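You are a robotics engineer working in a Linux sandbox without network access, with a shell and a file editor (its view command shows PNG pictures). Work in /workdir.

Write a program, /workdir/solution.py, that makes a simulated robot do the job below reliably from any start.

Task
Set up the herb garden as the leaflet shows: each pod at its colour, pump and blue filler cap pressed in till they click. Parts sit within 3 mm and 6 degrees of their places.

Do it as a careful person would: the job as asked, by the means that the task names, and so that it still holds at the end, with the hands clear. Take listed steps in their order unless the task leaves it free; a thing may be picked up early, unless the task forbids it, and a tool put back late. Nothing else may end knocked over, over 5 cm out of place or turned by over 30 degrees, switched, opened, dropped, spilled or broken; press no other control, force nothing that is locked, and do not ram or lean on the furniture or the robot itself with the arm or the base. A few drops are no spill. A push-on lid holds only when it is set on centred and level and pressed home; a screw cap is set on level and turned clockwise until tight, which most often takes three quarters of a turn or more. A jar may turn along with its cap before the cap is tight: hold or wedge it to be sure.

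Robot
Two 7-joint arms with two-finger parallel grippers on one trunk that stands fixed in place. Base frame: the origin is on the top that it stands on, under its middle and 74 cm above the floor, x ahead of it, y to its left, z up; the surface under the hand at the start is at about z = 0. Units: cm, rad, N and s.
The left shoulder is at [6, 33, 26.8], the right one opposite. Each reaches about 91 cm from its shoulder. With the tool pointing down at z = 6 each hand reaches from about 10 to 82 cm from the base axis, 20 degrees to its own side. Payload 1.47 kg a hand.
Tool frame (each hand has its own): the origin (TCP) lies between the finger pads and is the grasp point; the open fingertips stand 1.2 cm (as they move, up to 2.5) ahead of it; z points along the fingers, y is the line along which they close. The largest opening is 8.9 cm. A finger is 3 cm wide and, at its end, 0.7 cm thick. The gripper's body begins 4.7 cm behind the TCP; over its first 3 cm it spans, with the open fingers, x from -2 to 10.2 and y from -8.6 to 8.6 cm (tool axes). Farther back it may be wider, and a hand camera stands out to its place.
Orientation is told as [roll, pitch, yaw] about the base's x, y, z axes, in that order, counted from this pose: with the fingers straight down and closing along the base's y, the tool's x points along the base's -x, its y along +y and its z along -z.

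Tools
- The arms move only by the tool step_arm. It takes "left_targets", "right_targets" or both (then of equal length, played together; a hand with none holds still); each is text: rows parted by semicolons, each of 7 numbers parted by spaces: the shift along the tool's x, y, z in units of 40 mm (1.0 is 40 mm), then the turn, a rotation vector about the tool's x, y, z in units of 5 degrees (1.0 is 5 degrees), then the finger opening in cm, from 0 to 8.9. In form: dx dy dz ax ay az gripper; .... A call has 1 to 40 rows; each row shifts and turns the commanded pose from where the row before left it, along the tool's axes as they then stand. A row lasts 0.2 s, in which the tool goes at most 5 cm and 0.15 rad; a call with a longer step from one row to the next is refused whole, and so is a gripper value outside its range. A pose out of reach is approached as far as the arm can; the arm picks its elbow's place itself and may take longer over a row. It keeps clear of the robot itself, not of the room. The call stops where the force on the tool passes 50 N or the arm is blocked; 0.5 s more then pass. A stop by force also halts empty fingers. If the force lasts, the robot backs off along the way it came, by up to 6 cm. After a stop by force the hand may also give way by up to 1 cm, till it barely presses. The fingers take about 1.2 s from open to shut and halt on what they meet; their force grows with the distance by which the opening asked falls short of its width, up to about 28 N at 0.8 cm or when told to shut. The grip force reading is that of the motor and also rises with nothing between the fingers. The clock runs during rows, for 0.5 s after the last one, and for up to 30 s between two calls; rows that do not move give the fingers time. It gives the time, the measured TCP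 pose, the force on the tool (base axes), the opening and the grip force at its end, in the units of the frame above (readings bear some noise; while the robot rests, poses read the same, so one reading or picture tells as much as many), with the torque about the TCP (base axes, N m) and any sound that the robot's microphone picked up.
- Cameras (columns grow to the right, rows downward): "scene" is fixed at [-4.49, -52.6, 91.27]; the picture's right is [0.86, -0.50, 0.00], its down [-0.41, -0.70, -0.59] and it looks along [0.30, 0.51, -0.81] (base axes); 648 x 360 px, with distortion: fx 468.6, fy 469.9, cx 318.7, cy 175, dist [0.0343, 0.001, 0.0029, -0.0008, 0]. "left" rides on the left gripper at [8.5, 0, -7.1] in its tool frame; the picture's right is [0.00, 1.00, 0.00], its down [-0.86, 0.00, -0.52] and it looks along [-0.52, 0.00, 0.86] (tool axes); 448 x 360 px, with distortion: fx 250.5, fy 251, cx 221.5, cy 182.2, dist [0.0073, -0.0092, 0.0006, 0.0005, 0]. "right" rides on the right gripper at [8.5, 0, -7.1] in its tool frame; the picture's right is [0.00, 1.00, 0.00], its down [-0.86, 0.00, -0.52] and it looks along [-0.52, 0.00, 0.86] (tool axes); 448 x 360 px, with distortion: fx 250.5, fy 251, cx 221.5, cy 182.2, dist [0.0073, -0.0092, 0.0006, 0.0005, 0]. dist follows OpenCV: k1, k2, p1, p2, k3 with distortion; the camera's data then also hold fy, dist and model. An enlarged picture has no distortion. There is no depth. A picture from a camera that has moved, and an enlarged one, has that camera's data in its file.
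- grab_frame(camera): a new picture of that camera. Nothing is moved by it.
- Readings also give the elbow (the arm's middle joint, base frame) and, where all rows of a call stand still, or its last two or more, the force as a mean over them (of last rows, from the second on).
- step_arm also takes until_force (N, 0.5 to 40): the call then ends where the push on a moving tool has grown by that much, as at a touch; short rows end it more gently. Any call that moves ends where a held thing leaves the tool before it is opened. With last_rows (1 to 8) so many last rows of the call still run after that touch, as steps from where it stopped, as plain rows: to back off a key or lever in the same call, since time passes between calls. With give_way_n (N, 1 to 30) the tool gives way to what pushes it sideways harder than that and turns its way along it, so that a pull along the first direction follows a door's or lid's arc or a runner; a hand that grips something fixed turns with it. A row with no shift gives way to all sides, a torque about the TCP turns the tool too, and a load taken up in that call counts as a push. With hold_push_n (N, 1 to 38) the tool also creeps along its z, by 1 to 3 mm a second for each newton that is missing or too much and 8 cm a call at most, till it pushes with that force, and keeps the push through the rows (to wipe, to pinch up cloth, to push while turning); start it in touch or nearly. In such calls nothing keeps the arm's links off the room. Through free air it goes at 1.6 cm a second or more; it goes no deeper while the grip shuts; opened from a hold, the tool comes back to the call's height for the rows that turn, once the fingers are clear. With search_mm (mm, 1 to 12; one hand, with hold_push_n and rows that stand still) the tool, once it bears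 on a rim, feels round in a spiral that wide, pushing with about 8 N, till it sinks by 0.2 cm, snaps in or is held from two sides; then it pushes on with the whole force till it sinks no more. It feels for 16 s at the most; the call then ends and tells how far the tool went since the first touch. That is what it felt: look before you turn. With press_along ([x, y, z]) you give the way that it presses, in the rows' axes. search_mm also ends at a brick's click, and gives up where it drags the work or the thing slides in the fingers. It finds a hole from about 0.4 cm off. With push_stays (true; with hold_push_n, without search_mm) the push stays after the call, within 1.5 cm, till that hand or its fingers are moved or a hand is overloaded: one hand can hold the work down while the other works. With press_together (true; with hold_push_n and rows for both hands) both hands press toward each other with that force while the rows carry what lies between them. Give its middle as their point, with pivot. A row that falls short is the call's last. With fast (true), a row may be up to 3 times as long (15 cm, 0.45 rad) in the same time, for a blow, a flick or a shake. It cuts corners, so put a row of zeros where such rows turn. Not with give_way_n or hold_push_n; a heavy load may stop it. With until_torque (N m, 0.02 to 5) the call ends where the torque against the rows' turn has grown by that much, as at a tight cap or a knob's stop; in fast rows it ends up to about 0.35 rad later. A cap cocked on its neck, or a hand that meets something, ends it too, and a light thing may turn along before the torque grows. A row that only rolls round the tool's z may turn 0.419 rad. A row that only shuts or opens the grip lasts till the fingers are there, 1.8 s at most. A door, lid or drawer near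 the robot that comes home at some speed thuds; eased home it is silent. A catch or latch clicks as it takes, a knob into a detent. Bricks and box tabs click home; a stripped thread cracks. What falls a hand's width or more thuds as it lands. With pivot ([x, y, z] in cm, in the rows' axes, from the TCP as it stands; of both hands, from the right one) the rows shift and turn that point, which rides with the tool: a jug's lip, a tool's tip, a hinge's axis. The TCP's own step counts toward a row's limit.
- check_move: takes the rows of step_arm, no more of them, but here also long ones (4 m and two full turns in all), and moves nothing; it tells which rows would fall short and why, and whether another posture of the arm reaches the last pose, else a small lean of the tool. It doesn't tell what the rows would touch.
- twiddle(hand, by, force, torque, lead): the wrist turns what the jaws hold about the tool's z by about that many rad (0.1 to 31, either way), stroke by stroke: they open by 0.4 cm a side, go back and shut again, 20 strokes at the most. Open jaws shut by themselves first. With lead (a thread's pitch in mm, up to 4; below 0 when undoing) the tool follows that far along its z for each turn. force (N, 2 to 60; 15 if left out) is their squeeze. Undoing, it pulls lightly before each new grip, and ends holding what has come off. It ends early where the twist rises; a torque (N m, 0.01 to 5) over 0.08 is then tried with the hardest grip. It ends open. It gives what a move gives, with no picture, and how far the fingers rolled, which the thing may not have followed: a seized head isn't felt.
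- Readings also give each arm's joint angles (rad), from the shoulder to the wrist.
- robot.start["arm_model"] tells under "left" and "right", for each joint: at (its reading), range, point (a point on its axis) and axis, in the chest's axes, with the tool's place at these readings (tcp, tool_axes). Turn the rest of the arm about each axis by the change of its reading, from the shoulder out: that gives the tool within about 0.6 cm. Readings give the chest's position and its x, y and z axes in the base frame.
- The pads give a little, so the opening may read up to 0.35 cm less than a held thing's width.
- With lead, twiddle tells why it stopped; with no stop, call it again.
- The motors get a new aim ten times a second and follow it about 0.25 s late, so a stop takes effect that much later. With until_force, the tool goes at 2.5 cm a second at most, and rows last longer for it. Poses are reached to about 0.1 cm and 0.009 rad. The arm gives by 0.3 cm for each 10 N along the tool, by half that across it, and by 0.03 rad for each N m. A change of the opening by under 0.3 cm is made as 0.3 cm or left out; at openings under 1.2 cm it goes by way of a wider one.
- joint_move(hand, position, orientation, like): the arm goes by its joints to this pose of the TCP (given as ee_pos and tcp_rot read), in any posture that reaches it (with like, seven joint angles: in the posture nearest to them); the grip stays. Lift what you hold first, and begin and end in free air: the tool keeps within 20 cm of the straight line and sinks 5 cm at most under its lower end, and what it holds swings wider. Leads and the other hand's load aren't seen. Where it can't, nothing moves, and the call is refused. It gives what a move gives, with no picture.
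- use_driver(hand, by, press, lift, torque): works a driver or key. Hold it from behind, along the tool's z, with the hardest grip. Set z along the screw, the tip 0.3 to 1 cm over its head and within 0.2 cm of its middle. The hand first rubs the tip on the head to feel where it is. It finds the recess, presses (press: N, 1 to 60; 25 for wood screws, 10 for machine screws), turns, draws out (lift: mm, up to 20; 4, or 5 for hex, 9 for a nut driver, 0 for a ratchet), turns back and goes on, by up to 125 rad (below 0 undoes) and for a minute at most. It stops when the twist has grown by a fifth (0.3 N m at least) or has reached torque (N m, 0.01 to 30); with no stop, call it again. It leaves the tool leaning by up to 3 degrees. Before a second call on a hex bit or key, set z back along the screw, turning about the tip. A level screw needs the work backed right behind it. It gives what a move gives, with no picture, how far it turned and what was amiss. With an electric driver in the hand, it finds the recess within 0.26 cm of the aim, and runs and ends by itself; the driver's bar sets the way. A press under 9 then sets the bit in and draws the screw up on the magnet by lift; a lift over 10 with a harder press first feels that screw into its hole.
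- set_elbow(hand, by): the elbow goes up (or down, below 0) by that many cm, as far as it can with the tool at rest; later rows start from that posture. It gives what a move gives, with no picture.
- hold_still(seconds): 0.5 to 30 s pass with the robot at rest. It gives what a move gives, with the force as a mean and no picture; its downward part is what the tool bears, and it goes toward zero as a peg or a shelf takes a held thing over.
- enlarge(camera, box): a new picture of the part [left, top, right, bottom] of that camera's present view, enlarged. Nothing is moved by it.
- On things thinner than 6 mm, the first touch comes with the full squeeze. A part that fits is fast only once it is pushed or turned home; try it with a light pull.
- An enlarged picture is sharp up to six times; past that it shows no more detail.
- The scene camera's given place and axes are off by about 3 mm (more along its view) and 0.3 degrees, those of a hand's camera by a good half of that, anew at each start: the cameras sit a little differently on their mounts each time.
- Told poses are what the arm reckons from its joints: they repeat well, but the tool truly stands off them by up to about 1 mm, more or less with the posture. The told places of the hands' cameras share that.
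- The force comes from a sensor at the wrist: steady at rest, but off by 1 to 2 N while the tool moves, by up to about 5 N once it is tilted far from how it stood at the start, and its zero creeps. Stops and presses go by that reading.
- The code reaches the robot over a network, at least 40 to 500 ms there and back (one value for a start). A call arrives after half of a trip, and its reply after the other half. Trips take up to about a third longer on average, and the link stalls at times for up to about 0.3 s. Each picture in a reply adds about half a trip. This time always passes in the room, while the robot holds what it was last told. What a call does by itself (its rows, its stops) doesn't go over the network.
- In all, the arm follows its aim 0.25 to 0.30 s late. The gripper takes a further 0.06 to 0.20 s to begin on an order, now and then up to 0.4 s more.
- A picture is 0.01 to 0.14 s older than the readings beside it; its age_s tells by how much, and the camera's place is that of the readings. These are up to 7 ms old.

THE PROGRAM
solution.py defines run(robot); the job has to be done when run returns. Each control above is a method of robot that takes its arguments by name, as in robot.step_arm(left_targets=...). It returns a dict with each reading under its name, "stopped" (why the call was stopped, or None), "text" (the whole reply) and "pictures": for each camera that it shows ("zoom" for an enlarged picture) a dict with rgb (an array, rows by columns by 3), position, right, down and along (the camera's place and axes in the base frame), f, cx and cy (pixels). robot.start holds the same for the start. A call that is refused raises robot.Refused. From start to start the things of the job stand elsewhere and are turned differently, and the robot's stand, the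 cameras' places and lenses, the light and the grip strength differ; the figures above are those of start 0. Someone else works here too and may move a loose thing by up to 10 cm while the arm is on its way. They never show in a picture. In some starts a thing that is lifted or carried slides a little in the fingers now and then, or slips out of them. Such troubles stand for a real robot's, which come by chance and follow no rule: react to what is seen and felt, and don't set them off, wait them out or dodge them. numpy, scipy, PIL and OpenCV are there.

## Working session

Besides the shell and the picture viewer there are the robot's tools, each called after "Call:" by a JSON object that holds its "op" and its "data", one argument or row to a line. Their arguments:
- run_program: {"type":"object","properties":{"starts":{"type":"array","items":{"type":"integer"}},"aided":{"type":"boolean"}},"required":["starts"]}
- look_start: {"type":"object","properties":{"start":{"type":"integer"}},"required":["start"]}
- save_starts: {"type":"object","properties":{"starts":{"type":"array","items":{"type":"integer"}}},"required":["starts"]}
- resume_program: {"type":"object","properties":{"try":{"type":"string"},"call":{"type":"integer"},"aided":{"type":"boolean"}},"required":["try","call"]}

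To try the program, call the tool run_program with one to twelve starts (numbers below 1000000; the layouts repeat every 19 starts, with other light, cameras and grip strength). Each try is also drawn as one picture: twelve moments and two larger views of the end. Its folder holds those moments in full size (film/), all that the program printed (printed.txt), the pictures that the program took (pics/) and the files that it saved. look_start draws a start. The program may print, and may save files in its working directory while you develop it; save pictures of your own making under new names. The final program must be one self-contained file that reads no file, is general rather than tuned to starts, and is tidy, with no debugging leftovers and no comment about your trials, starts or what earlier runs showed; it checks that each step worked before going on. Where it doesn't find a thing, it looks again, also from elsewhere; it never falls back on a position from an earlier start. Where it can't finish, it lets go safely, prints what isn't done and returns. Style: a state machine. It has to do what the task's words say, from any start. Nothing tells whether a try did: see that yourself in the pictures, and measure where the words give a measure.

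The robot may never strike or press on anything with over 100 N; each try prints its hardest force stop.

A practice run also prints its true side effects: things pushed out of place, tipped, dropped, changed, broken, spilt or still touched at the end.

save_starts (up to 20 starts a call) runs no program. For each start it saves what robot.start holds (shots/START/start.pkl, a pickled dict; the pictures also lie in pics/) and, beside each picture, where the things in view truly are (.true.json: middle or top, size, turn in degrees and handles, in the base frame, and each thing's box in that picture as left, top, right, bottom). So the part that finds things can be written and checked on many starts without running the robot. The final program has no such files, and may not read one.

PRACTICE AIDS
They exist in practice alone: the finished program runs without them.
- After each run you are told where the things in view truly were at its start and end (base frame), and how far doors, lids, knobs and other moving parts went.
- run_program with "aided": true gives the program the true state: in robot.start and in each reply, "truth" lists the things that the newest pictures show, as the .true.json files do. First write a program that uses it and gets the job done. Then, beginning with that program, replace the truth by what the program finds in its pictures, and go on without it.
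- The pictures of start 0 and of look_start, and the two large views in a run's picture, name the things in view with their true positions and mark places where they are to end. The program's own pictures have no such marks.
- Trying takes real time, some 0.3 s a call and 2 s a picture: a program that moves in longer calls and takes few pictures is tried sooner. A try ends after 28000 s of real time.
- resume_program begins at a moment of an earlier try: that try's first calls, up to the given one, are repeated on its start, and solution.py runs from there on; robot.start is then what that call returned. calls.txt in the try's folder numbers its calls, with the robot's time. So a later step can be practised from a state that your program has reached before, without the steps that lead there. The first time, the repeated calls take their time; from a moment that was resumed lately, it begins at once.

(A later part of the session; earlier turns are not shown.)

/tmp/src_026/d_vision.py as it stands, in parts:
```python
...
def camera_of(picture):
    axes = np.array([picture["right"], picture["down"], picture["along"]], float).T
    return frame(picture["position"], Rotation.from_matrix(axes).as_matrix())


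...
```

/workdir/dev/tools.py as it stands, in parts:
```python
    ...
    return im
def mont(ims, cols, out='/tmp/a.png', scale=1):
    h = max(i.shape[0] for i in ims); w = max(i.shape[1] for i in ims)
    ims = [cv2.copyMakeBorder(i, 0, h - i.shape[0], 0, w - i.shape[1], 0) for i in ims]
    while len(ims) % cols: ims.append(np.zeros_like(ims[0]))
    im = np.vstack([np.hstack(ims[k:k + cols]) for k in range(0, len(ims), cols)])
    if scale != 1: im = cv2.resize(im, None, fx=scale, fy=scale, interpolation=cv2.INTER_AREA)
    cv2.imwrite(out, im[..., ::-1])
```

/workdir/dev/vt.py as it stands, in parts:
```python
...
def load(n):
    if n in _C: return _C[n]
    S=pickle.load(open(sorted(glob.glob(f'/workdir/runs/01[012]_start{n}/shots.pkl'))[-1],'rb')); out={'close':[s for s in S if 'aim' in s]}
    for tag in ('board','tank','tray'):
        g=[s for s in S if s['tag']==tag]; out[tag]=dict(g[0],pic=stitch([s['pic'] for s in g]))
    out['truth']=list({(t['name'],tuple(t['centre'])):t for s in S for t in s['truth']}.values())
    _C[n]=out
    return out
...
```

```bash
cd /workdir/dev; cat src/e_things.py
```

```text
# ---------------------------------------------------------------- the things and where they are

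SURE = 0.3
LIKELY = 0.17
UPRIGHT, LYING, INVERTED = 0.0, np.pi / 2, np.pi

Target = collections.namedtuple("Target", "pose cost")


class Thing:
    """Something on the table: how it looks, how it may rest, and where it was last seen."""

    def __init__(self, name, shape, cues, rests=(), falls=(), turns=1, perch=0.0, hold=None):
        """cues: colours, with the sizes of their spots. rests, falls: the tilts (degrees about x and y) at which
        it may be found as laid out and after a fall. turns: in how many ways it looks alike, 0 if it is round.
        perch: about how high it is propped up. hold: the middle of the pads' contact, how far the fingertips
        reach past that, and its widths along y and x."""
        self.name, self.shape, self.cues, self.turns, self.perch, self.hold = name, shape, cues, turns, perch, hold
        self.rests, self.falls = ([Rotation.from_euler("xy", angles, degrees=True).as_matrix() for angles in group]
                                  for group in ([(0, 0), *rests], falls))
        self.middle = (shape.skin.min(0) + shape.skin.max(0)) / 2
        self.radius = np.linalg.norm(shape.skin - self.middle, axis=1).max()
        self.pose, self.picked_at, self.lost_at, self.failures = None, [], [], 0
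        self.placed = self.upset = False

    def lose(self):
        self.lost_at.append(self.centre())
        self.pose, self.upset = None, True

    def centre(self):
        return carry(self.pose, self.middle)

    def box(self):
        return carry(self.pose, corners(self.shape.skin))

    def attitudes(self):
        """The ways it may be turned at rest: a list of them for each tilt."""
        count = int(2 * np.pi * self.radius / max(1.2 * self.shape.step, 0.8))
        for rest in self.rests + self.falls * self.upset:
            alike = 1 if abs(rest[2, 2]) < 0.999 else self.turns or count
            yield [turn(UP * yaw) @ rest for yaw in np.arange(0, count / alike) * 2 * np.pi / count]

    def resting(self, axes, view, pixel, floor):
        """The pose in which it rests on the floor with its upper part at the pixel."""
        levels = (self.shape.skin - self.middle) @ axes[2]
        z = floor + self.perch - levels.min()
        middle = view.point_at(pixel, z + 0.6 * levels.max())
        return frame([*middle[:2], z] - axes @ self.middle, axes)

    def turned(self, pose, axes):
        """The pose, turned about the thing's middle."""
        middle = carry(pose, self.middle)
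        return frame(middle, axes) @ shifted(pose, -middle)

    def usualness(self, pose):
        """1 for an upright pose; less for a tilted one, and least if the thing cannot rest so."""
        oddness = min(abs(tilt_of(pose) - tilt_of(rest)) for rest in self.rests + self.falls)
        return np.interp(oddness, (0.3, 0.6), (1, 0.7)) * np.interp(tilt_of(pose), (0.1, 0.3, 2, 3), (1, 0.93, 0.93, 0.8))

    def alternatives(self, pose):
        """The pose and those that may be mistaken for it: a hole further along, or other attitudes in its place."""
        if self.turns == 1:
            return [pose @ frame([slide, 0, 0]) for slide in (0, HOLE_PITCH, -HOLE_PITCH)]
        if self.turns == 2:
            return [pose, pose @ upright((0, 0, 0), np.pi / 2)]
        return [pose, *(self.turned(pose, axes @ pose[:3, :3].T) for axes in itertools.chain(*self.attitudes()))]

    def doubt(self, level=False):
        """How far a fit may take it from a rough pose."""
        lean = 0.001 if level or not self.perch else max(0.2 / max(self.radius - 3, 1), 0.1 * self.upset)
        return 0.5, 0.5, 0.5 if self.perch else 0.002, lean, lean, 0.15

    def merit(self, pose, views):
        """How well the views bear out the thing at this pose, from 0 to 1."""
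        edges, colours = rate(self.shape, pose, views)
        alike = np.concatenate([colour_around(self.shape, pose, view, next(iter(self.cues))) for view in views])
        ribs = 1.4 * ribs_agree(self.shape, pose, views) if self.shape.ribs else 1
        return edges * ribs * (0.3 + 0.7 * colours) * (1 - 0.6 * alike.sum() / max(len(alike), 1))

    def fit(self, poses, views):
        """The best of the fits from the poses, with its merit."""
        spreads = (0.6, 0.3, 0.15, 0.07) if self.radius > 10 else (0.3, 0.15, 0.07)
        fits = [refine(self.shape, pose, views, self.doubt(), spreads=spreads) for pose in poses]
        return best((self.merit(pose, views) * self.usualness(pose), pose) for pose in fits)

    def settle(self, pose, views, propped):
        """Take the closest fit near the pose; what leans a little stands upright, unless it is propped up or plainly leans."""
        _, pose = self.fit(self.alternatives(pose), views)
        pose = refine(self.shape, pose, views, self.doubt(), spreads=(0.1, 0.06, 0.04))
        if tilt_of(pose) < (0.3 if propped else 1.1) / self.radius:
            level = self.turned(pose, turn_between(pose[:3, 2], UP))
            level = refine(self.shape, level, views, self.doubt(level=True), spreads=(0.1, 0.06, 0.04))
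            pose = level if self.merit(level, views) > 0.6 * self.merit(pose, views) else pose
        self.pose = pose

    def candidates(self, view, pixels, floor):
        """Poses in which it may be resting at the pixels, the likeliest first."""
        found = []
        for pixel, attitudes in itertools.product(pixels, self.attitudes()):
            poses = [self.resting(axes, view, pixel, floor) for axes in attitudes]
            poses = match(self.shape, poses, view, 0.9 * self.radius, 4 if self.upset and self.radius < 6 else 2)
            if self.radius > 6:
                swings = [turn(UP * shift / self.radius) for shift in np.arange(-1.5, 1.6, 0.5)]
                poses = [match(self.shape, [self.turned(pose, swing) for swing in swings], view, 3, 1)[0]
                         for pose in [*poses, poses[0] @ upright((0, 0, 0), np.pi)]]
            found.append(self.fit(poses, [view]))
        return [pose for _, pose in sorted(found, key=lambda pair: -pair[0])]


def best(pairs):
    return max(pairs, key=lambda pair: pair[0], default=(0, None))


def on_table(points):
    return (points[..., 0] > 2) & (points[..., 0] < 75) & (np.abs(points[..., 1]) < 68)


def spots(view, colour, size, z):
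    """Pixels where the colour stands out over about size cm in free places at height z, the clearest first."""
    small = view.reduced(size / 8 * view.focal / (view.eye[2] - z))
    like = small.colour(colour).copy()
    rows, columns = np.nonzero(like > 0.05)
    points = small.point_at(np.c_[columns, rows], z)
    like[rows, columns] *= on_table(points) & view.shows(points)
    like = cv2.GaussianBlur(like, (0, 0), 2.5) - 0.9 * cv2.GaussianBlur(like, (0, 0), 7)
    rows, columns = np.nonzero((like >= cv2.dilate(like, np.ones((7, 7)))) & (like > 0.05))
    order = np.argsort(-like[rows, columns])[:4 if size > 6 else 5]
    return view.project(small.point_at(np.c_[columns, rows][order], z))[0]


def leaflet_poses(views):
    """The leaflet faces the robot from behind the work: white above its lower edge, table before and beside it."""
    sheet = carry(LEAFLET_LEAN, grid(np.linspace(-20, 20, 11), (0.5, 8.8), 0))
    around = np.vstack([grid(-1, np.linspace(-20, 20, 11), 0), carry(LEAFLET_LEAN, grid((-22, 22), (1, 4, 7, 10), 0))])
    places, found = grid(np.arange(36, 72, 0.7), np.arange(-36, 36, 1.0), 0), []
    for yaw in np.arange(-0.5, 0.5, 0.04):
        score = 0
        for view in views:
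            for points, sign in ((sheet, 1), (around, -1)):
                pixels, _ = view.project(places[:, None] + points @ turn(UP * yaw).T)
                score = score + sign * sample(view.colour("white"), pixels).mean(1)
        found.append((score.max(), upright(places[score.argmax()], yaw)))
    return [pose for _, pose in sorted(found, key=lambda pair: -pair[0])[:5]]


class World:
    """Everything on the table, as far as it has been seen."""

    def __init__(self, bases):
        self.stand = stand_shape(bases)
        self.table = Shape(50).box((-50, 150), span(150), (-10, 0))
        self.leaflet = Thing("leaflet", leaflet_shape(), {"white": 0})
        self.tank = Thing("tank", tank_shape(), {"white": 14})
        self.pod_board = Thing("pod board", pod_board_shape(), {"board": 0})
        self.lamp_board = Thing("lamp board", lamp_board_shape(), {"board": 0})
        leaning = np.vstack([circle(20, 0, 8), circle(42, 0, 4)])[:, :2]
        self.deck = Thing("deck", deck_shape(), {"grey": 12}, [], leaning, 1, 1.0, ((0, HANDLE_Y, 1.7), 0.8, (1.2,)))
        self.hood = Thing("hood", hood_shape(), {"white": 9}, [], leaning, 1, 1.2, ((0, 0, 2.3), 0.45, (2.2,)))
        self.post = Thing("post", post_shape(), {"grey": 4}, [], [(90, 0), (0, 90), (55, 0), (0, 55), (20, 0), (0, 20)], 2, 0.6,
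                          ((0, 0, 9.8), 1.2, (1.8, 2.8)))
        self.pump = Thing("pump", pump_shape(), {"grey": 4.5, "blue": 1.2}, [(90, 0), (76, 0), (104, 0), (90, 14), (90, -14)],
                          [(0, 90)], 2, 0.6, ((0, 0, 2.6), 0.6, (2.8, 4.0)))
        self.cap = Thing("cap", cap_shape(), {"blue": 2.8}, [(45, 0), (90, 0)], [(180, 0)], 0, 0.5, ((0, 0, 1.35), 0.45, (2.8,)))
        self.pods = [Thing(colour + " pod", pod_shape(colour), {colour: 4}, [], [(72, 0), (180, 0)], 0, 0.7,
                           ((0, 0, 3.3), 0.3, (4.0,))) for colour in HOLES]
        self.cones = [Thing("cone", cone_shape(), {"peat": 2.6}, [], [(85, 0), (180, 0)], 0, 0.7, ((0, 0, 3.8), 0.5, (2.3,)))
                      for _ in HOLES]
        self.domes = [Thing("dome", dome_shape(), {"glass": 4}, [(17, 0)], [(90, 0), (180, 0)], 0, 0.6, ((0, 0, 1.3), 0.6, (3.95,)))
                      for _ in HOLES]
        self.things = [self.tank, self.leaflet, self.deck, self.hood, self.lamp_board, *self.pods, self.pod_board,
                       self.cap, self.pump, self.post, *self.cones, *self.domes]
        self.tank.placed = True
        self.overviews = []

    def around(self, *but):
        """All known solids but those of the given things."""
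        shape = Shape().fill(self.stand)
        for thing in self.things:
            if thing.pose is not None and thing not in but:
                shape.fill(thing.shape, thing.pose)
        return shape

    def obstacles(self, *but):
        return self.around(*but).fill(self.table)

    def block(self, views, *but):
        others = self.around(*but)
        for view in views:
            view.blockers = Shape().fill(others).fill(view.hand)

    def hints(self, thing, views):
        """Where a thing is to be expected from those that it holds or is held by."""
        if thing is self.leaflet:
            _, pose = thing.fit(leaflet_poses(views), views)
            return [pose @ frame([0, slide, 0]) for slide in range(-20, 21)]
        if thing is self.post and self.lamp_board.pose is not None:
            return [self.lamp_board.pose @ frame(POST_HOLDER)]
        if thing is self.lamp_board:
            return [upright(carry(part.pose, offset) * [1, 1, 0], split(part.pose[:3, :3])[0])
                    for part, offset in ((self.hood, HOOD_TO_BOARD), (self.deck, DECK_TO_BOARD)) if part.pose is not None]
        if thing is self.pod_board:
            pairs = [(x, pod.centre()) for x, pod in zip(POD_HOLDERS, self.pods) if pod.pose is not None]
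            return [upright(a * [1, 1, 0], np.arctan2(*(b - a)[1::-1])) @ frame([-x, -POD_ROW, 0])
                    for (x, a), (_, b) in itertools.combinations(pairs, 2)]
        return []

    def plausible(self, thing, pose, views):
        """How far to trust a find: it has to be well in view, to rest on something and to take no other's room."""
        shown = min(1.0, max(share_shown(thing.shape, pose, view) for view in views) / 0.6) ** 2
        if thing.pose is None and sum(np.linalg.norm((carry(pose, thing.middle) - place)[:2]) < 2 for place in thing.lost_at) > 1:
            shown *= 0.5
        if thing.hold is None or thing.placed:
            return shown if thing is not self.leaflet else 1.0
        foot = np.array([[*carry(pose, thing.middle)[:2], carry(pose, thing.shape.skin)[:, 2].min()]])
        support = 1.0 if -1.0 < foot[0, 2] < 2.0 else 0.8 if len(self.around(thing).distances(foot, 0.45 * thing.radius)) else 0.4
        core = thing.middle + np.outer(np.linspace(-0.4, 0.4, 25), UP * np.ptp(thing.shape.skin[:, 2]))
        others = self.around(thing, self.pod_board, self.lamp_board, *self.pods * (thing in self.cones + self.domes))
        crowded = len(others.distances(carry(pose, core), -0.1))
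        return shown * (0.4 if crowded else support)

    def search(self, thing, views, floors=(0.0,), hints=(), ignore=()):
        """The likeliest pose of the thing in the views, with its merit."""
        self.block(views, thing, *ignore)
        hints = [*hints, *self.hints(thing, views)]
        hints += [match(thing.shape, [pose], view, 1.5, 1)[0] for pose in hints[:1] for view in views]
        found = [thing.fit(hints, views)] if hints else []
        for view, floor in itertools.product(views, floors):
            self.block([view], thing, self.pod_board, *ignore)
            pixels = [pixel for colour, size in thing.cues.items() if size
                      for pixel in spots(view, colour, size, floor + thing.perch + 1.5)]
            if floor > 2 and not thing.placed:
                pixels = [pixel for pixel in pixels if len(self.around(thing).distances(view.point_at(pixel, floor)[None], thing.radius))]
            self.block([view], thing, *ignore)
            found += [thing.fit([pose], views) for pose in thing.candidates(view, pixels, floor)[:3]]

        def trust(pose):
            expected = any(np.linalg.norm(carry(pose - hint, thing.middle)[:2]) < 1.5 for hint in hints)
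            return self.plausible(thing, pose, views) * (3 if not any(thing.cues.values()) else 1.3 if expected else 1)

        return best((score * trust(pose), pose) for score, pose in found)

    def floors(self, thing):
        """The heights, beyond its usual perch, at which to look for a thing."""
        return (-thing.perch, 0.1, TANK_TOP) if thing.upset else (0.0,)

    def missing(self):
        return [thing for thing in self.things if thing.pose is None]

    def find_missing(self, views, least):
        for thing in self.missing():
            score, pose = self.search(thing, views, self.floors(thing))
            if score > least:
                thing.pose = pose

    def take_stock(self, views):
        """Forget the loose things that the wide views show to be gone, and find those that are missing."""
        self.overviews = self.overviews[-2:] + views if len(views) > 1 else self.overviews + views
        for thing in self.things:
            if thing.pose is not None and thing.hold and not thing.placed:
                self.block(views, thing)
                clear = [view for view in views if share_shown(thing.shape, thing.pose, view) > 0.8]
                if clear and thing.fit([thing.pose], clear)[0] < LIKELY:
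                    thing.lose()
        self.find_missing(views, SURE)

    def free_rests(self, thing, tilt, base):
        """Poses in which the thing can rest at this tilt on the bare table within easy reach of an arm's base."""
        places, around = grid(np.arange(14, 56, 2.0), np.arange(-44, 57, 2.0), 0), self.around(thing)
        room = heights(around.planes, places + 0.3 * UP).max(0).min(0)
        bare, open_ground = (np.max([sample(view.colour("table"), view.project(places[:, None] + circle(radius, 0, 12))[0])
                                     for view in self.overviews], 0).mean(1) for radius in (3, 9))
        costs = ((np.linalg.norm(places - base, axis=1) - 36) / 16) ** 2 + np.abs(places[:, 1]) / 50 + 4 / np.maximum(room, 0.1)
        tried = sum(np.linalg.norm(places - pose[:3, 3], axis=1) < 8 for pose in thing.picked_at[:-1])
        costs = np.where((room > 4) & (bare > 0.6), costs + 2 * (1 - open_ground) + tried, np.inf)
        targets, rests = [], [turn(axis * tilt) for axis in circle(1, 0, 4 if tilt == LYING else 1)]
        for _ in range(8):
            place, cost = places[costs.argmin()], costs.min()
            costs[np.linalg.norm(places - place, axis=1) < 7] = np.inf
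            for rest, yaw in itertools.product(rests, np.arange(12) * np.pi / 6):
                axes = levelled(self.tank.pose)[:3, :3] @ turn(UP * yaw) @ rest
                pose = frame(place - axes @ thing.middle * [1, 1, 0] - UP * (thing.shape.skin @ axes[2]).min(), axes)
                if cost < np.inf and not len(around.distances(carry(pose, thing.shape.skin), 1.0)):
                    targets.append(Target(pose, cost + 0.2 * abs(wrap(yaw)) * (thing.turns == 1)))
        return targets

    def props_up(self, thing, pose):
        """Whether something beside the thing's middle stands higher than the ground under it."""
        *middle, top = carry(pose, thing.middle)
        planes = self.around(thing).planes
        under, beside = ([heights(planes, circle(radius, z, 24, middle)).max(0).min(0) < 0 for z in np.arange(0.4, top, 0.7)]
                         for radius in (0.3, 0.85 * thing.radius))
        return any(outer.any() and not inner.all() for inner, outer in zip(under, beside))

    def settle(self, thing, pose, views):
        self.block(views, thing)
        thing.settle(pose, views, thing.radius > 10 or self.props_up(thing, pose))

    def find(self, thing, views):
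        """Find the thing anywhere in close views; tell whether it is there."""
        score, pose = self.search(thing, views, self.floors(thing), [thing.pose])
        if score > SURE:
            self.settle(thing, pose, views)
        return score > SURE

    def confirm(self, thing, views):
        """Fit the thing to all the views if the newest shows it where it was taken to be; tell whether it does."""
        self.block(views, thing)
        _, pose = thing.fit([thing.pose, *match(thing.shape, [thing.pose], views[-1], 1.0, 1)], views[-1:])
        self.settle(thing, thing.fit([thing.pose, pose], views)[1], views)
        first, newest = (thing.merit(refine(thing.shape, thing.pose, [view], (0.1, 0.1, 0.1, 0.002, 0.002, 0.002)), [view])
                         for view in (views[0], views[-1]))
        return newest > max(0.8 * SURE, 0.4 * first)

    def find_seated(self, thing, seat, view):
        """How the thing stands at its seat, or None if the view does not show it there."""
        self.block([view], thing)
        pose = refine(thing.shape, seat, [view], (0.2, 0.2, 0.05, 0.02, 0.02, 0.05))
        rival, _ = thing.fit(thing.alternatives(shifted(seat, 0.5 * UP)), [view])
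        return pose if thing.merit(pose, [view]) > max(LIKELY, 0.75 * rival) else None

    def garden(self):
        """The tank with what has been put on it, and the one of these things by which it is best seen."""
        return [thing for thing in self.things if thing.placed], self.deck if self.deck.placed else self.tank

    def move_garden(self, anchor, pose):
        motion = upright([*pose[:2, 3], anchor.pose[2, 3]], split(pose[:3, :3])[0]) @ inverse(levelled(anchor.pose))
        for thing in self.garden()[0]:
            thing.pose = motion @ thing.pose

    def follow_garden(self, view, anchor):
        """Correct the garden's place by the edges of one of its things; tell whether the view bears it out."""
        self.block([view], anchor)
        starts = [anchor.pose, *(match(anchor.shape, [anchor.pose], view, reach, 1)[0] for reach in (1.5, 10))]
        fits = [refine(anchor.shape, pose, [view], (0.3, 0.3, 0.002, 0.001, 0.001, 0.02)) for pose in starts]
        score, pose = best((rate(anchor.shape, pose, [view])[0] * weight, pose) for pose, weight in zip(fits, (0.75, 0.68, 0.6)))
        if score > SURE:
            self.move_garden(anchor, pose)
        return score > SURE

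    def adjust_garden(self, view, anchor):
        """Correct the garden's place a little, by as much of one of its things as a narrow view shows."""
        self.block([view], anchor)
        fits = [refine(anchor.shape, shifted(anchor.pose, shift), [view], (0.15, 0.15, 0.002, 0.001, 0.001, 0.004),
                       spreads=(0.15, 0.1, 0.06, 0.04, 0.03)) for shift in (0, *circle(0.3, 0, 4))]
        score, pose = best((rate(anchor.shape, pose, [view])[0] * (1 - 0.3 * apart(pose, anchor.pose)[0]), pose) for pose in fits)
        if score > SURE:
            self.move_garden(anchor, pose)

    def find_garden(self, view):
        """Find the garden anywhere in the view; tell whether it is there."""
        things, anchor = self.garden()
        score, pose = self.search(anchor, [view], [anchor.pose[2, 3] - anchor.perch - 0.7 * (anchor is self.deck)],
                                  [anchor.pose], things)
        if score > LIKELY:
            self.move_garden(anchor, pose)
        return score > LIKELY and self.follow_garden(view, anchor)
```

```bash
cd /workdir/dev; cat > seq.py <<'E'
# seq.py run first last [cols] : montage of the program's pictures (wide views stitched)
import sys,glob,os,json,numpy as np,cv2
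def groups(run):
    ns=sorted(int(os.path.basename(f)[:3]) for f in glob.glob('/workdir/runs/%s/pics/*_zoom.png'%run)); G=[]
    while ns:
        if len(ns)>3 and ns[3]==ns[0]+3: G.append(ns[:4]); ns=ns[4:]
        else: G.append(ns[:1]); ns=ns[1:]
    return G
def image(run,g):
    I=[cv2.imread('/workdir/runs/%s/pics/%03d_zoom.png'%(run,n)) for n in g]
    return I[0] if len(I)==1 else np.vstack([np.hstack(I[:2]),np.hstack(I[2:])])
if __name__=='__main__':
    run,a,b=sys.argv[1],int(sys.argv[2]),int(sys.argv[3]); cols=int(sys.argv[4]) if len(sys.argv)>4 else 4; W=1600//cols; H=W*4//5; T=[]
    for g in groups(run):
        if a<=g[0]<=b:
            im=image(run,g); s=min(W/im.shape[1],H/im.shape[0]); im=cv2.resize(im,None,fx=s,fy=s,interpolation=cv2.INTER_AREA)[:H,:W]; t=np.zeros((H,W,3),np.uint8); t[:im.shape[0],:im.shape[1]]=im
            j=json.load(open('/workdir/runs/%s/pics/%03d_zoom.json'%(run,g[0])))
            cv2.putText(t,'%d %s'%(g[0],np.round(j['position']).astype(int)),(4,16),0,0.55,(0,255,255),2); T.append(t)
    T+=[T[0]*0]*(-len(T)%cols)
    cv2.imwrite('/tmp/a.png',np.vstack([np.hstack(T[i:i+cols]) for i in range(0,len(T),cols)]))
E
python seq.py 038_start201 14 245 6; cp /tmp/a.png /tmp/a201.png; python seq.py 038_start204 14 280 6; cp /tmp/a.png /tmp/a204.png; cat src/d_vision.py
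```

```text
# ---------------------------------------------------------------- seeing

# Ranges of warmth (log red/blue), greenness (log green over the other two) and brightness.
COLOURS = {
    "green": ((-0.3, 0.42), (0.12, 2), (15, 255)),
    "purple": ((-0.6, 0.28), (-2, -0.11), (12, 255)),
    "yellow": ((0.36, 3), (0.11, 2), (25, 255)),
    "red": ((0.33, 3), (-2, -0.13), (15, 255)),
    "blue": ((-3, -0.25), (-0.2, 0.6), (8, 255)),
    "white": ((-0.2, 0.27), (-0.08, 0.08), (105, 300)),
    "glass": ((-0.2, 0.24), (-0.01, 0.13), (45, 300)),
    "grey": ((-0.22, 0.2), (-0.08, 0.08), (-50, 190)),
    "peat": ((0.15, 0.8), (-0.12, 0.03), (-50, 92)),
    "table": ((0.17, 0.8), (-0.03, 0.08), (15, 230)),
    "board": ((0.2, 0.58), (0.0, 0.12), (70, 300)),
}
COLOUR_SOFTNESS = (0.04, 0.015, 7.0)
ANGLE_BINS = 12


def sample(image, pixels):
    pixels = pixels.astype(np.float32).reshape(-1, pixels.shape[-2], 2)
    return cv2.remap(image, pixels, None, cv2.INTER_LINEAR)


def white_balance(rgb):
    """Gains that take the cast out of a picture of the table, whose least warm things are white or grey."""
    pixels = rgb[::4, ::4].reshape(-1, 3).astype(float)
    logs = np.log(pixels[(pixels.mean(1) > 70) & (pixels.max(1) < 250)] + 8)
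    warmth = logs[:, 0] - logs[:, 2]
    coolest = logs[warmth <= np.percentile(warmth, 15)]
    cast = np.median(coolest - coolest.mean(1, keepdims=True), 0) - [0.02, 0.0, -0.02]
    return np.exp(-cast)


class View:
    """A picture without distortion, the place it was taken from, and what stood in its way."""

    def __init__(self, rgb, camera, focal, centre, blockers):
        self.rgb, self.camera, self.focal, self.centre = rgb, camera, focal, np.array(centre)
        self.hand = self.blockers = blockers
        self.eye = camera[:3, 3]
        self.size = np.array(rgb.shape[1::-1])
        self.likeness = {}
        lab = cv2.GaussianBlur(cv2.cvtColor(rgb.astype(np.float32) / 255, cv2.COLOR_RGB2Lab), (0, 0), 0.9)
        gain = 50 / (cv2.GaussianBlur(lab[..., :1], (0, 0), 4)[..., None] + 15) * [1, 1.6, 1.6]
        dx, dy = (cv2.Sobel(lab, cv2.CV_32F, *order) / 8 * gain for order in ((1, 0), (0, 1)))
        self.structure = np.stack([(dx * dx).sum(2), (dx * dy).sum(2), (dy * dy).sum(2)], 2).astype(np.float32)
        self.grain = 0.5 + 1.5 * np.sqrt(np.percentile(self.structure[..., 0] + self.structure[..., 2], 35))

    def reduced(self, factor):
        level = round(4 * np.log2(max(factor, 1)))
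        return self.at_level(level) if level else self

    @functools.lru_cache(maxsize=6)
    def at_level(self, level):
        size = np.round(self.size / 2 ** (level / 4)).astype(int)
        scale = size / self.size
        return View(cv2.resize(self.rgb, tuple(size), interpolation=cv2.INTER_AREA), self.camera,
                    self.focal * scale.mean(), (self.centre + 0.5) * scale - 0.5, self.hand)

    def layers(self, colours, corner, size):
        """A part of the picture as maps of its edges, one for each direction, and of the colours."""
        structure, *likeness = (cv2.warpAffine(layer, np.c_[np.eye(2), -corner], tuple(size), flags=cv2.INTER_NEAREST)
                                for layer in (self.structure, *map(self.colour, colours)))
        normals = circle(1, 0, 2 * ANGLE_BINS)[:ANGLE_BINS].tolist()
        return np.array([self.clearness(self.edge_strength(structure, x, y) / 2) for x, y, _ in normals] + likeness, np.float32)

    def project(self, points):
        local = (points - self.eye) @ self.camera[:3, :3]
        depth = np.maximum(local[..., 2:], 1e-3)
        return self.centre + self.focal * local[..., :2] / depth, depth[..., 0]

    def point_at(self, pixels, z):
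        rays = (pixels - self.centre) / self.focal @ self.camera[:3, :2].T + self.camera[:3, 2]
        return self.eye + rays * (z - self.eye[2]) / np.minimum(rays[..., 2:], -1e-3)

    def shows(self, points):
        pixels, _ = self.project(points)
        shown = ((pixels > 2) & (pixels < self.size - 3)).all(1)
        nearer = points[shown] + 0.4 * unit(self.eye - points[shown])
        shown[shown] = ~self.blockers.hides(nearer, self.eye, 0.06)
        return shown

    def colour(self, name):
        """How well each pixel matches a colour, from 0 to 1."""
        if name not in self.likeness:
            smooth = cv2.GaussianBlur(self.rgb.astype(np.float32), (0, 0), 0.8)
            red, green, blue = np.moveaxis(np.log(smooth + 8), 2, 0)
            like = 1.0
            for value, (low, high), soft in zip((red - blue, green - (red + blue) / 2, smooth.mean(2)),
                                                COLOURS[name], COLOUR_SOFTNESS):
                like = like * (0.5 + 0.5 * np.tanh(np.minimum(value - low, high - value) / soft / 2))
            self.likeness[name] = like.astype(np.float32)
        return self.likeness[name]

    def edge_strength(self, structure, nx, ny):
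        """How strongly the picture changes along a normal and not across it."""
        xx, xy, yy = np.moveaxis(structure, -1, 0)
        along = np.maximum(xx * nx * nx + 2 * xy * nx * ny + yy * ny * ny, 0)
        return np.maximum(np.sqrt(along) - np.sqrt(np.maximum(xx + yy - along, 0)), 0)

    def clearness(self, strength):
        return strength ** 2 / (strength ** 2 + self.grain ** 2)


def edges_seen(shape, pose, view):
    """Points on the shape's lines and outlines that it turns to the camera, with their normals in the picture."""
    eye = carry(inverse(pose), view.eye)
    edge_on = shape.faces.any(1) & (np.abs((unit(eye - shape.points) * shape.faces).sum(1)) < 0.3)
    points, tangents = [shape.points[~edge_on]], [shape.tangents[~edge_on]]
    for hull in shape.hulls:
        pixels, _ = view.project(carry(pose, hull))
        loop = hull[cv2.convexHull(pixels.astype(np.float32), returnPoints=False)[:, 0]]
        sides = np.roll(loop, -1, 0) - loop
        lengths = np.linalg.norm(sides, axis=1)
        ends = np.cumsum(lengths)
        marks = np.arange(shape.step / 2, ends[-1], shape.step)
        k = np.searchsorted(ends, marks)
        points.append(loop[k] + sides[k] * (1 - (ends[k] - marks) / lengths[k])[:, None])
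        tangents.append(unit(sides[k]))
    points, tangents = np.vstack(points), np.vstack(tangents)
    facing = ~shape.hides(points, eye, -0.07)
    points, tangents = carry(pose, points[facing]), tangents[facing] @ pose[:3, :3].T
    pixels, depth = view.project(points)
    along = (view.project(points + 0.01 * tangents)[0] - pixels) * depth[:, None] / view.focal / 0.01
    keep = np.linalg.norm(along, axis=1) > 0.25
    return points[keep], unit(along[keep][:, ::-1] * [1, -1])


def patches_seen(shape, pose, view):
    eye = carry(inverse(pose), view.eye)
    return {colour: carry(pose, points[~shape.hides(points, eye, -0.07)]) for colour, points in shape.patches.items()}


def match(shape, poses, view, reach, count):
    """Slide the shape, from each pose, up to reach cm over the picture; return the best placings."""
    pixel_size = np.linalg.norm(poses[0][:3, 3] - view.eye) / view.focal
    small = view.reduced(max(0.45 * shape.step, 0.14) / pixel_size)
    margin = int(reach / pixel_size * small.focal / view.focal) + 1
    outline = small.project(np.vstack([carry(pose, corners(shape.skin)) for pose in poses]))[0]
    low = np.maximum(outline.min(0) - 2, -margin).astype(int) - margin
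    size = np.maximum(np.minimum(outline.max(0) + 3, small.size + margin).astype(int) + margin - low, 2 * margin + 1)
    windows = np.lib.stride_tricks.sliding_window_view(small.layers(shape.patches, low, size), (2 * margin + 1,) * 2, axis=(1, 2))

    def mean_over(points, layer):
        corner = np.round(small.project(points)[0]).astype(int) - margin - low
        inside = ((corner >= 0) & (corner < size - 2 * margin)).all(1)
        layer = np.broadcast_to(layer, len(points))
        return windows[layer[inside], corner[inside, 1], corner[inside, 0]].sum(0) / max(len(points), 1)

    found = []
    for pose in poses:
        points, normals = edges_seen(shape, pose, small)
        bins = np.round(np.arctan2(normals[:, 1], normals[:, 0]) / np.pi * ANGLE_BINS).astype(int) % ANGLE_BINS
        score = mean_over(points, bins)
        for k, points in enumerate(patches_seen(shape, pose, small).values()):
            score = score + 0.5 * mean_over(points, ANGLE_BINS + k) / len(shape.patches)
        row, column = np.unravel_index(score.argmax(), score.shape)
        middle = carry(pose, shape.skin.mean(0))
        moved = small.point_at(small.project(middle)[0] + [column - margin, row - margin], middle[2])
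        found.append((score[row, column], shifted(pose, moved - middle)))
    return [pose for _, pose in sorted(found, key=lambda pair: -pair[0])[:count]]


def edge_offsets(shape, pose, view, spread):
    """For each visible edge point: where it is, how it bears on the picture, how far off an edge lies, how surely."""
    points, normals = edges_seen(shape, pose, view)
    shown = view.shows(points)
    points, normals = points[shown], normals[shown]
    if not len(points):
        return points, points, np.zeros(0), np.zeros(0)
    pixels, depth = view.project(points)
    pixel_size = depth[:, None] / view.focal
    spread = np.maximum(spread, 0.8 * pixel_size)
    reach = int(np.median(2.5 * spread / pixel_size)) + 2
    steps = np.arange(-reach, reach + 1)
    structure = sample(view.structure, pixels[:, None] + steps[:, None] * normals[:, None])
    strength = view.edge_strength(structure, normals[:, :1], normals[:, 1:])
    before, here, after = strength[:, :-2], strength[:, 1:-1], strength[:, 2:]
    peaks = (here > before) & (here >= after)
    offsets = (steps[1:-1] + peaks * (after - before) / np.maximum(4 * here - 2 * before - 2 * after, 1e-6)) * pixel_size
    weights = peaks * view.clearness(here) * np.exp(-0.5 * (offsets / spread) ** 2)
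    pulls = weights * np.sqrt(here) + 1e-9
    slant = ((pixels - view.centre) * normals).sum(1) / view.focal
    bearing = np.c_[normals, -slant] @ view.camera[:3, :3].T
    return points, bearing, (pulls * offsets).sum(1) / pulls.sum(1), weights.max(1)


def refine(shape, pose, views, doubt, axes=np.eye(3), spreads=(0.25, 0.15, 0.1, 0.06, 0.04, 0.03)):
    """Pull the pose onto the edges in the views. doubt: how far it may shift (cm) and turn (rad) along the axes."""
    local_middle = shape.skin.mean(0)
    basis = np.kron(np.eye(2), axes)
    stiffness = basis @ np.diag(1 / np.square(doubt)) @ basis.T
    start = pose
    for spread in np.repeat(spreads, 2):
        middle = carry(pose, local_middle)
        gone = np.r_[middle - carry(start, local_middle), turn_vector(pose[:3, :3] @ start[:3, :3].T)]
        normal, pull = stiffness.copy(), -stiffness @ gone
        for view in views:
            points, bearing, offsets, weights = edge_offsets(shape, pose, view, spread)
            jacobian = np.c_[bearing, np.cross(points - middle, bearing)]
            weights = weights * min(1, 40 / max(len(points), 1)) / (0.03 + 0.3 * spread) ** 2
            normal += jacobian.T @ (jacobian * weights[:, None])
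            pull += jacobian.T @ (offsets * weights)
        step = np.linalg.solve(normal, pull)
        pose = frame(middle + step[:3], turn(step[3:])) @ frame(-middle) @ pose
    return pose


def rate(shape, pose, views):
    """The share of the visible edges that the views bear out, and how well the colours agree."""
    edges = np.concatenate([edge_offsets(shape, pose, view, 0.06)[3] for view in views])
    colours = {}
    for view in views:
        for colour, points in patches_seen(shape, pose, view).items():
            points = points[view.shows(points)]
            if len(points):
                colours.setdefault(colour, []).extend(sample(view.colour(colour), view.project(points)[0])[0])
    shares = np.array([min(len(values), 8) for values in colours.values()])
    return edges.sum() / max(len(edges), 20), shares @ [np.mean(values) for values in colours.values()] / max(shares.sum(), 1)


def ribs_agree(shape, pose, views):
    """How well the streaks in the views run along the shape's ribs: 1 if all do, 0.5 if they run any way."""
    along, everyway = 0.5, 1.0
    for view in views:
        points, normals = edges_seen(shape.ribs, pose, view)
        local, eye = carry(inverse(pose), points), carry(inverse(pose), view.eye)
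        shown = view.shows(points) & ~shape.hides(local + unit(eye - local), eye, 0.5)
        if shown.any():
            (xx, xy, yy), (nx, ny) = sample(view.structure, view.project(points[shown])[0])[0].T, normals[shown].T
            scale = xx + yy + (view.grain / 2) ** 2
            along += ((xx * nx * nx + 2 * xy * nx * ny + yy * ny * ny) / scale).sum()
            everyway += ((xx + yy) / scale).sum()
    return along / everyway


def colour_around(shape, pose, view, colour):
    """How well the colour matches at places just outside the shape's outline."""
    pixels, depth = view.project(carry(pose, shape.skin))
    middle = pixels.mean(0)
    ways = circle(1, 0, 20)[:, :2]
    around = pixels[((pixels - middle) @ ways.T).argmax(0)] + ways * 0.5 * view.focal / depth.mean()
    around = around[view.shows(view.point_at(around, pose[2, 3]))]
    return sample(view.colour(colour), around)[0] if len(around) else np.zeros(0)


def share_shown(shape, pose, view):
    return view.shows(edges_seen(shape, pose, view)[0]).mean()


def camera_of(picture):
    axes = np.array([picture["right"], picture["down"], picture["along"]], float).T
    return frame(picture["position"], Rotation.from_matrix(axes).as_matrix())


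class Eye:
    """A hand's camera. Its first wide view tells it how it sits on the hand and what is white."""

    def __init__(self, arm):
        picture = arm.robot.start["pictures"][arm.side]
        self.arm, self.gains = arm, None
        self.mount = self.told_mount = inverse(arm.pose) @ camera_of(picture)
        self.focal, self.centre = picture["f"], np.array([picture["cx"], picture["cy"]])
        self.size = np.array(picture["rgb"].shape[1::-1])

    def enlarge(self, low, high):
        box = [int(v) for v in (*low, *high)]
        picture = self.arm.robot.enlarge(camera=self.arm.side, box=box)["pictures"]["zoom"]
        self.arm.pose = camera_of(picture) @ inverse(self.told_mount)
        return picture["rgb"].astype(np.float32), picture["f"], np.array([picture["cx"], picture["cy"]]) - 0.5

    def view(self, rgb, focal, centre):
        fingers = Shape().fill(fingers_shape(round(self.arm.gap, 1)), self.arm.pose)
        return View(np.clip(rgb * self.gains, 0, 255).astype(np.uint8), self.arm.pose @ self.mount, focal, centre, fingers)

    def close_view(self, points, margin):
        """An enlarged view of the points, with a margin in cm around them."""
        local = carry(inverse(self.arm.pose @ self.mount), points)
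        depth = np.maximum(local[:, 2:], 4)
        low = np.maximum((self.centre + self.focal * (local[:, :2] - margin) / depth).min(0), 0)
        high = np.minimum((self.centre + self.focal * (local[:, :2] + margin) / depth).max(0), self.size)
        half = self.size / 2 * np.clip(((high - low) / self.size).max(), 0.2, 1)
        middle = np.clip((low + high) / 2, half, self.size - half)
        return self.view(*self.enlarge(middle - half, middle + half))

    def wide_view(self):
        """The whole field at twice the sharpness, put together from its four quarters."""
        focal, centre, tile = 2 * self.focal, 2 * self.centre, self.size // 2 + 4
        whole = np.zeros((*2 * self.size[::-1], 3), np.float32)
        for corner in itertools.product(*zip((0, 0), self.size - tile)):
            rgb, tile_focal, tile_centre = self.enlarge(corner, corner + tile)
            scale, part = focal / tile_focal, np.zeros_like(whole)
            cv2.warpAffine(rgb + 1, np.c_[scale * np.eye(2), centre - scale * tile_centre], tuple(2 * self.size), part,
                           cv2.INTER_CUBIC, cv2.BORDER_TRANSPARENT)
            shared = (part[..., 0] > 0) & (whole[..., 0] > 0)
            if shared.any():
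                part *= whole[shared].sum(0) / part[shared].sum(0)
            whole = np.where(part > 0, part, whole)
        if self.gains is None:
            self.gains = white_balance(whole)
            self.take_bearings(self.view(whole, focal, centre))
        return self.view(whole, focal, centre)

    def take_bearings(self, view):
        view.blockers = Shape()
        seen = refine(finger_outline(self.arm.gap, self.mount[:3, 3]), self.arm.pose, [view],
                      (0.12, 0.12, 0.3, 0.003, 0.003, 0.003), view.camera[:3, :3], (0.25, 0.15, 0.08, 0.04, 0.02))
        self.mount = inverse(seen) @ view.camera
```

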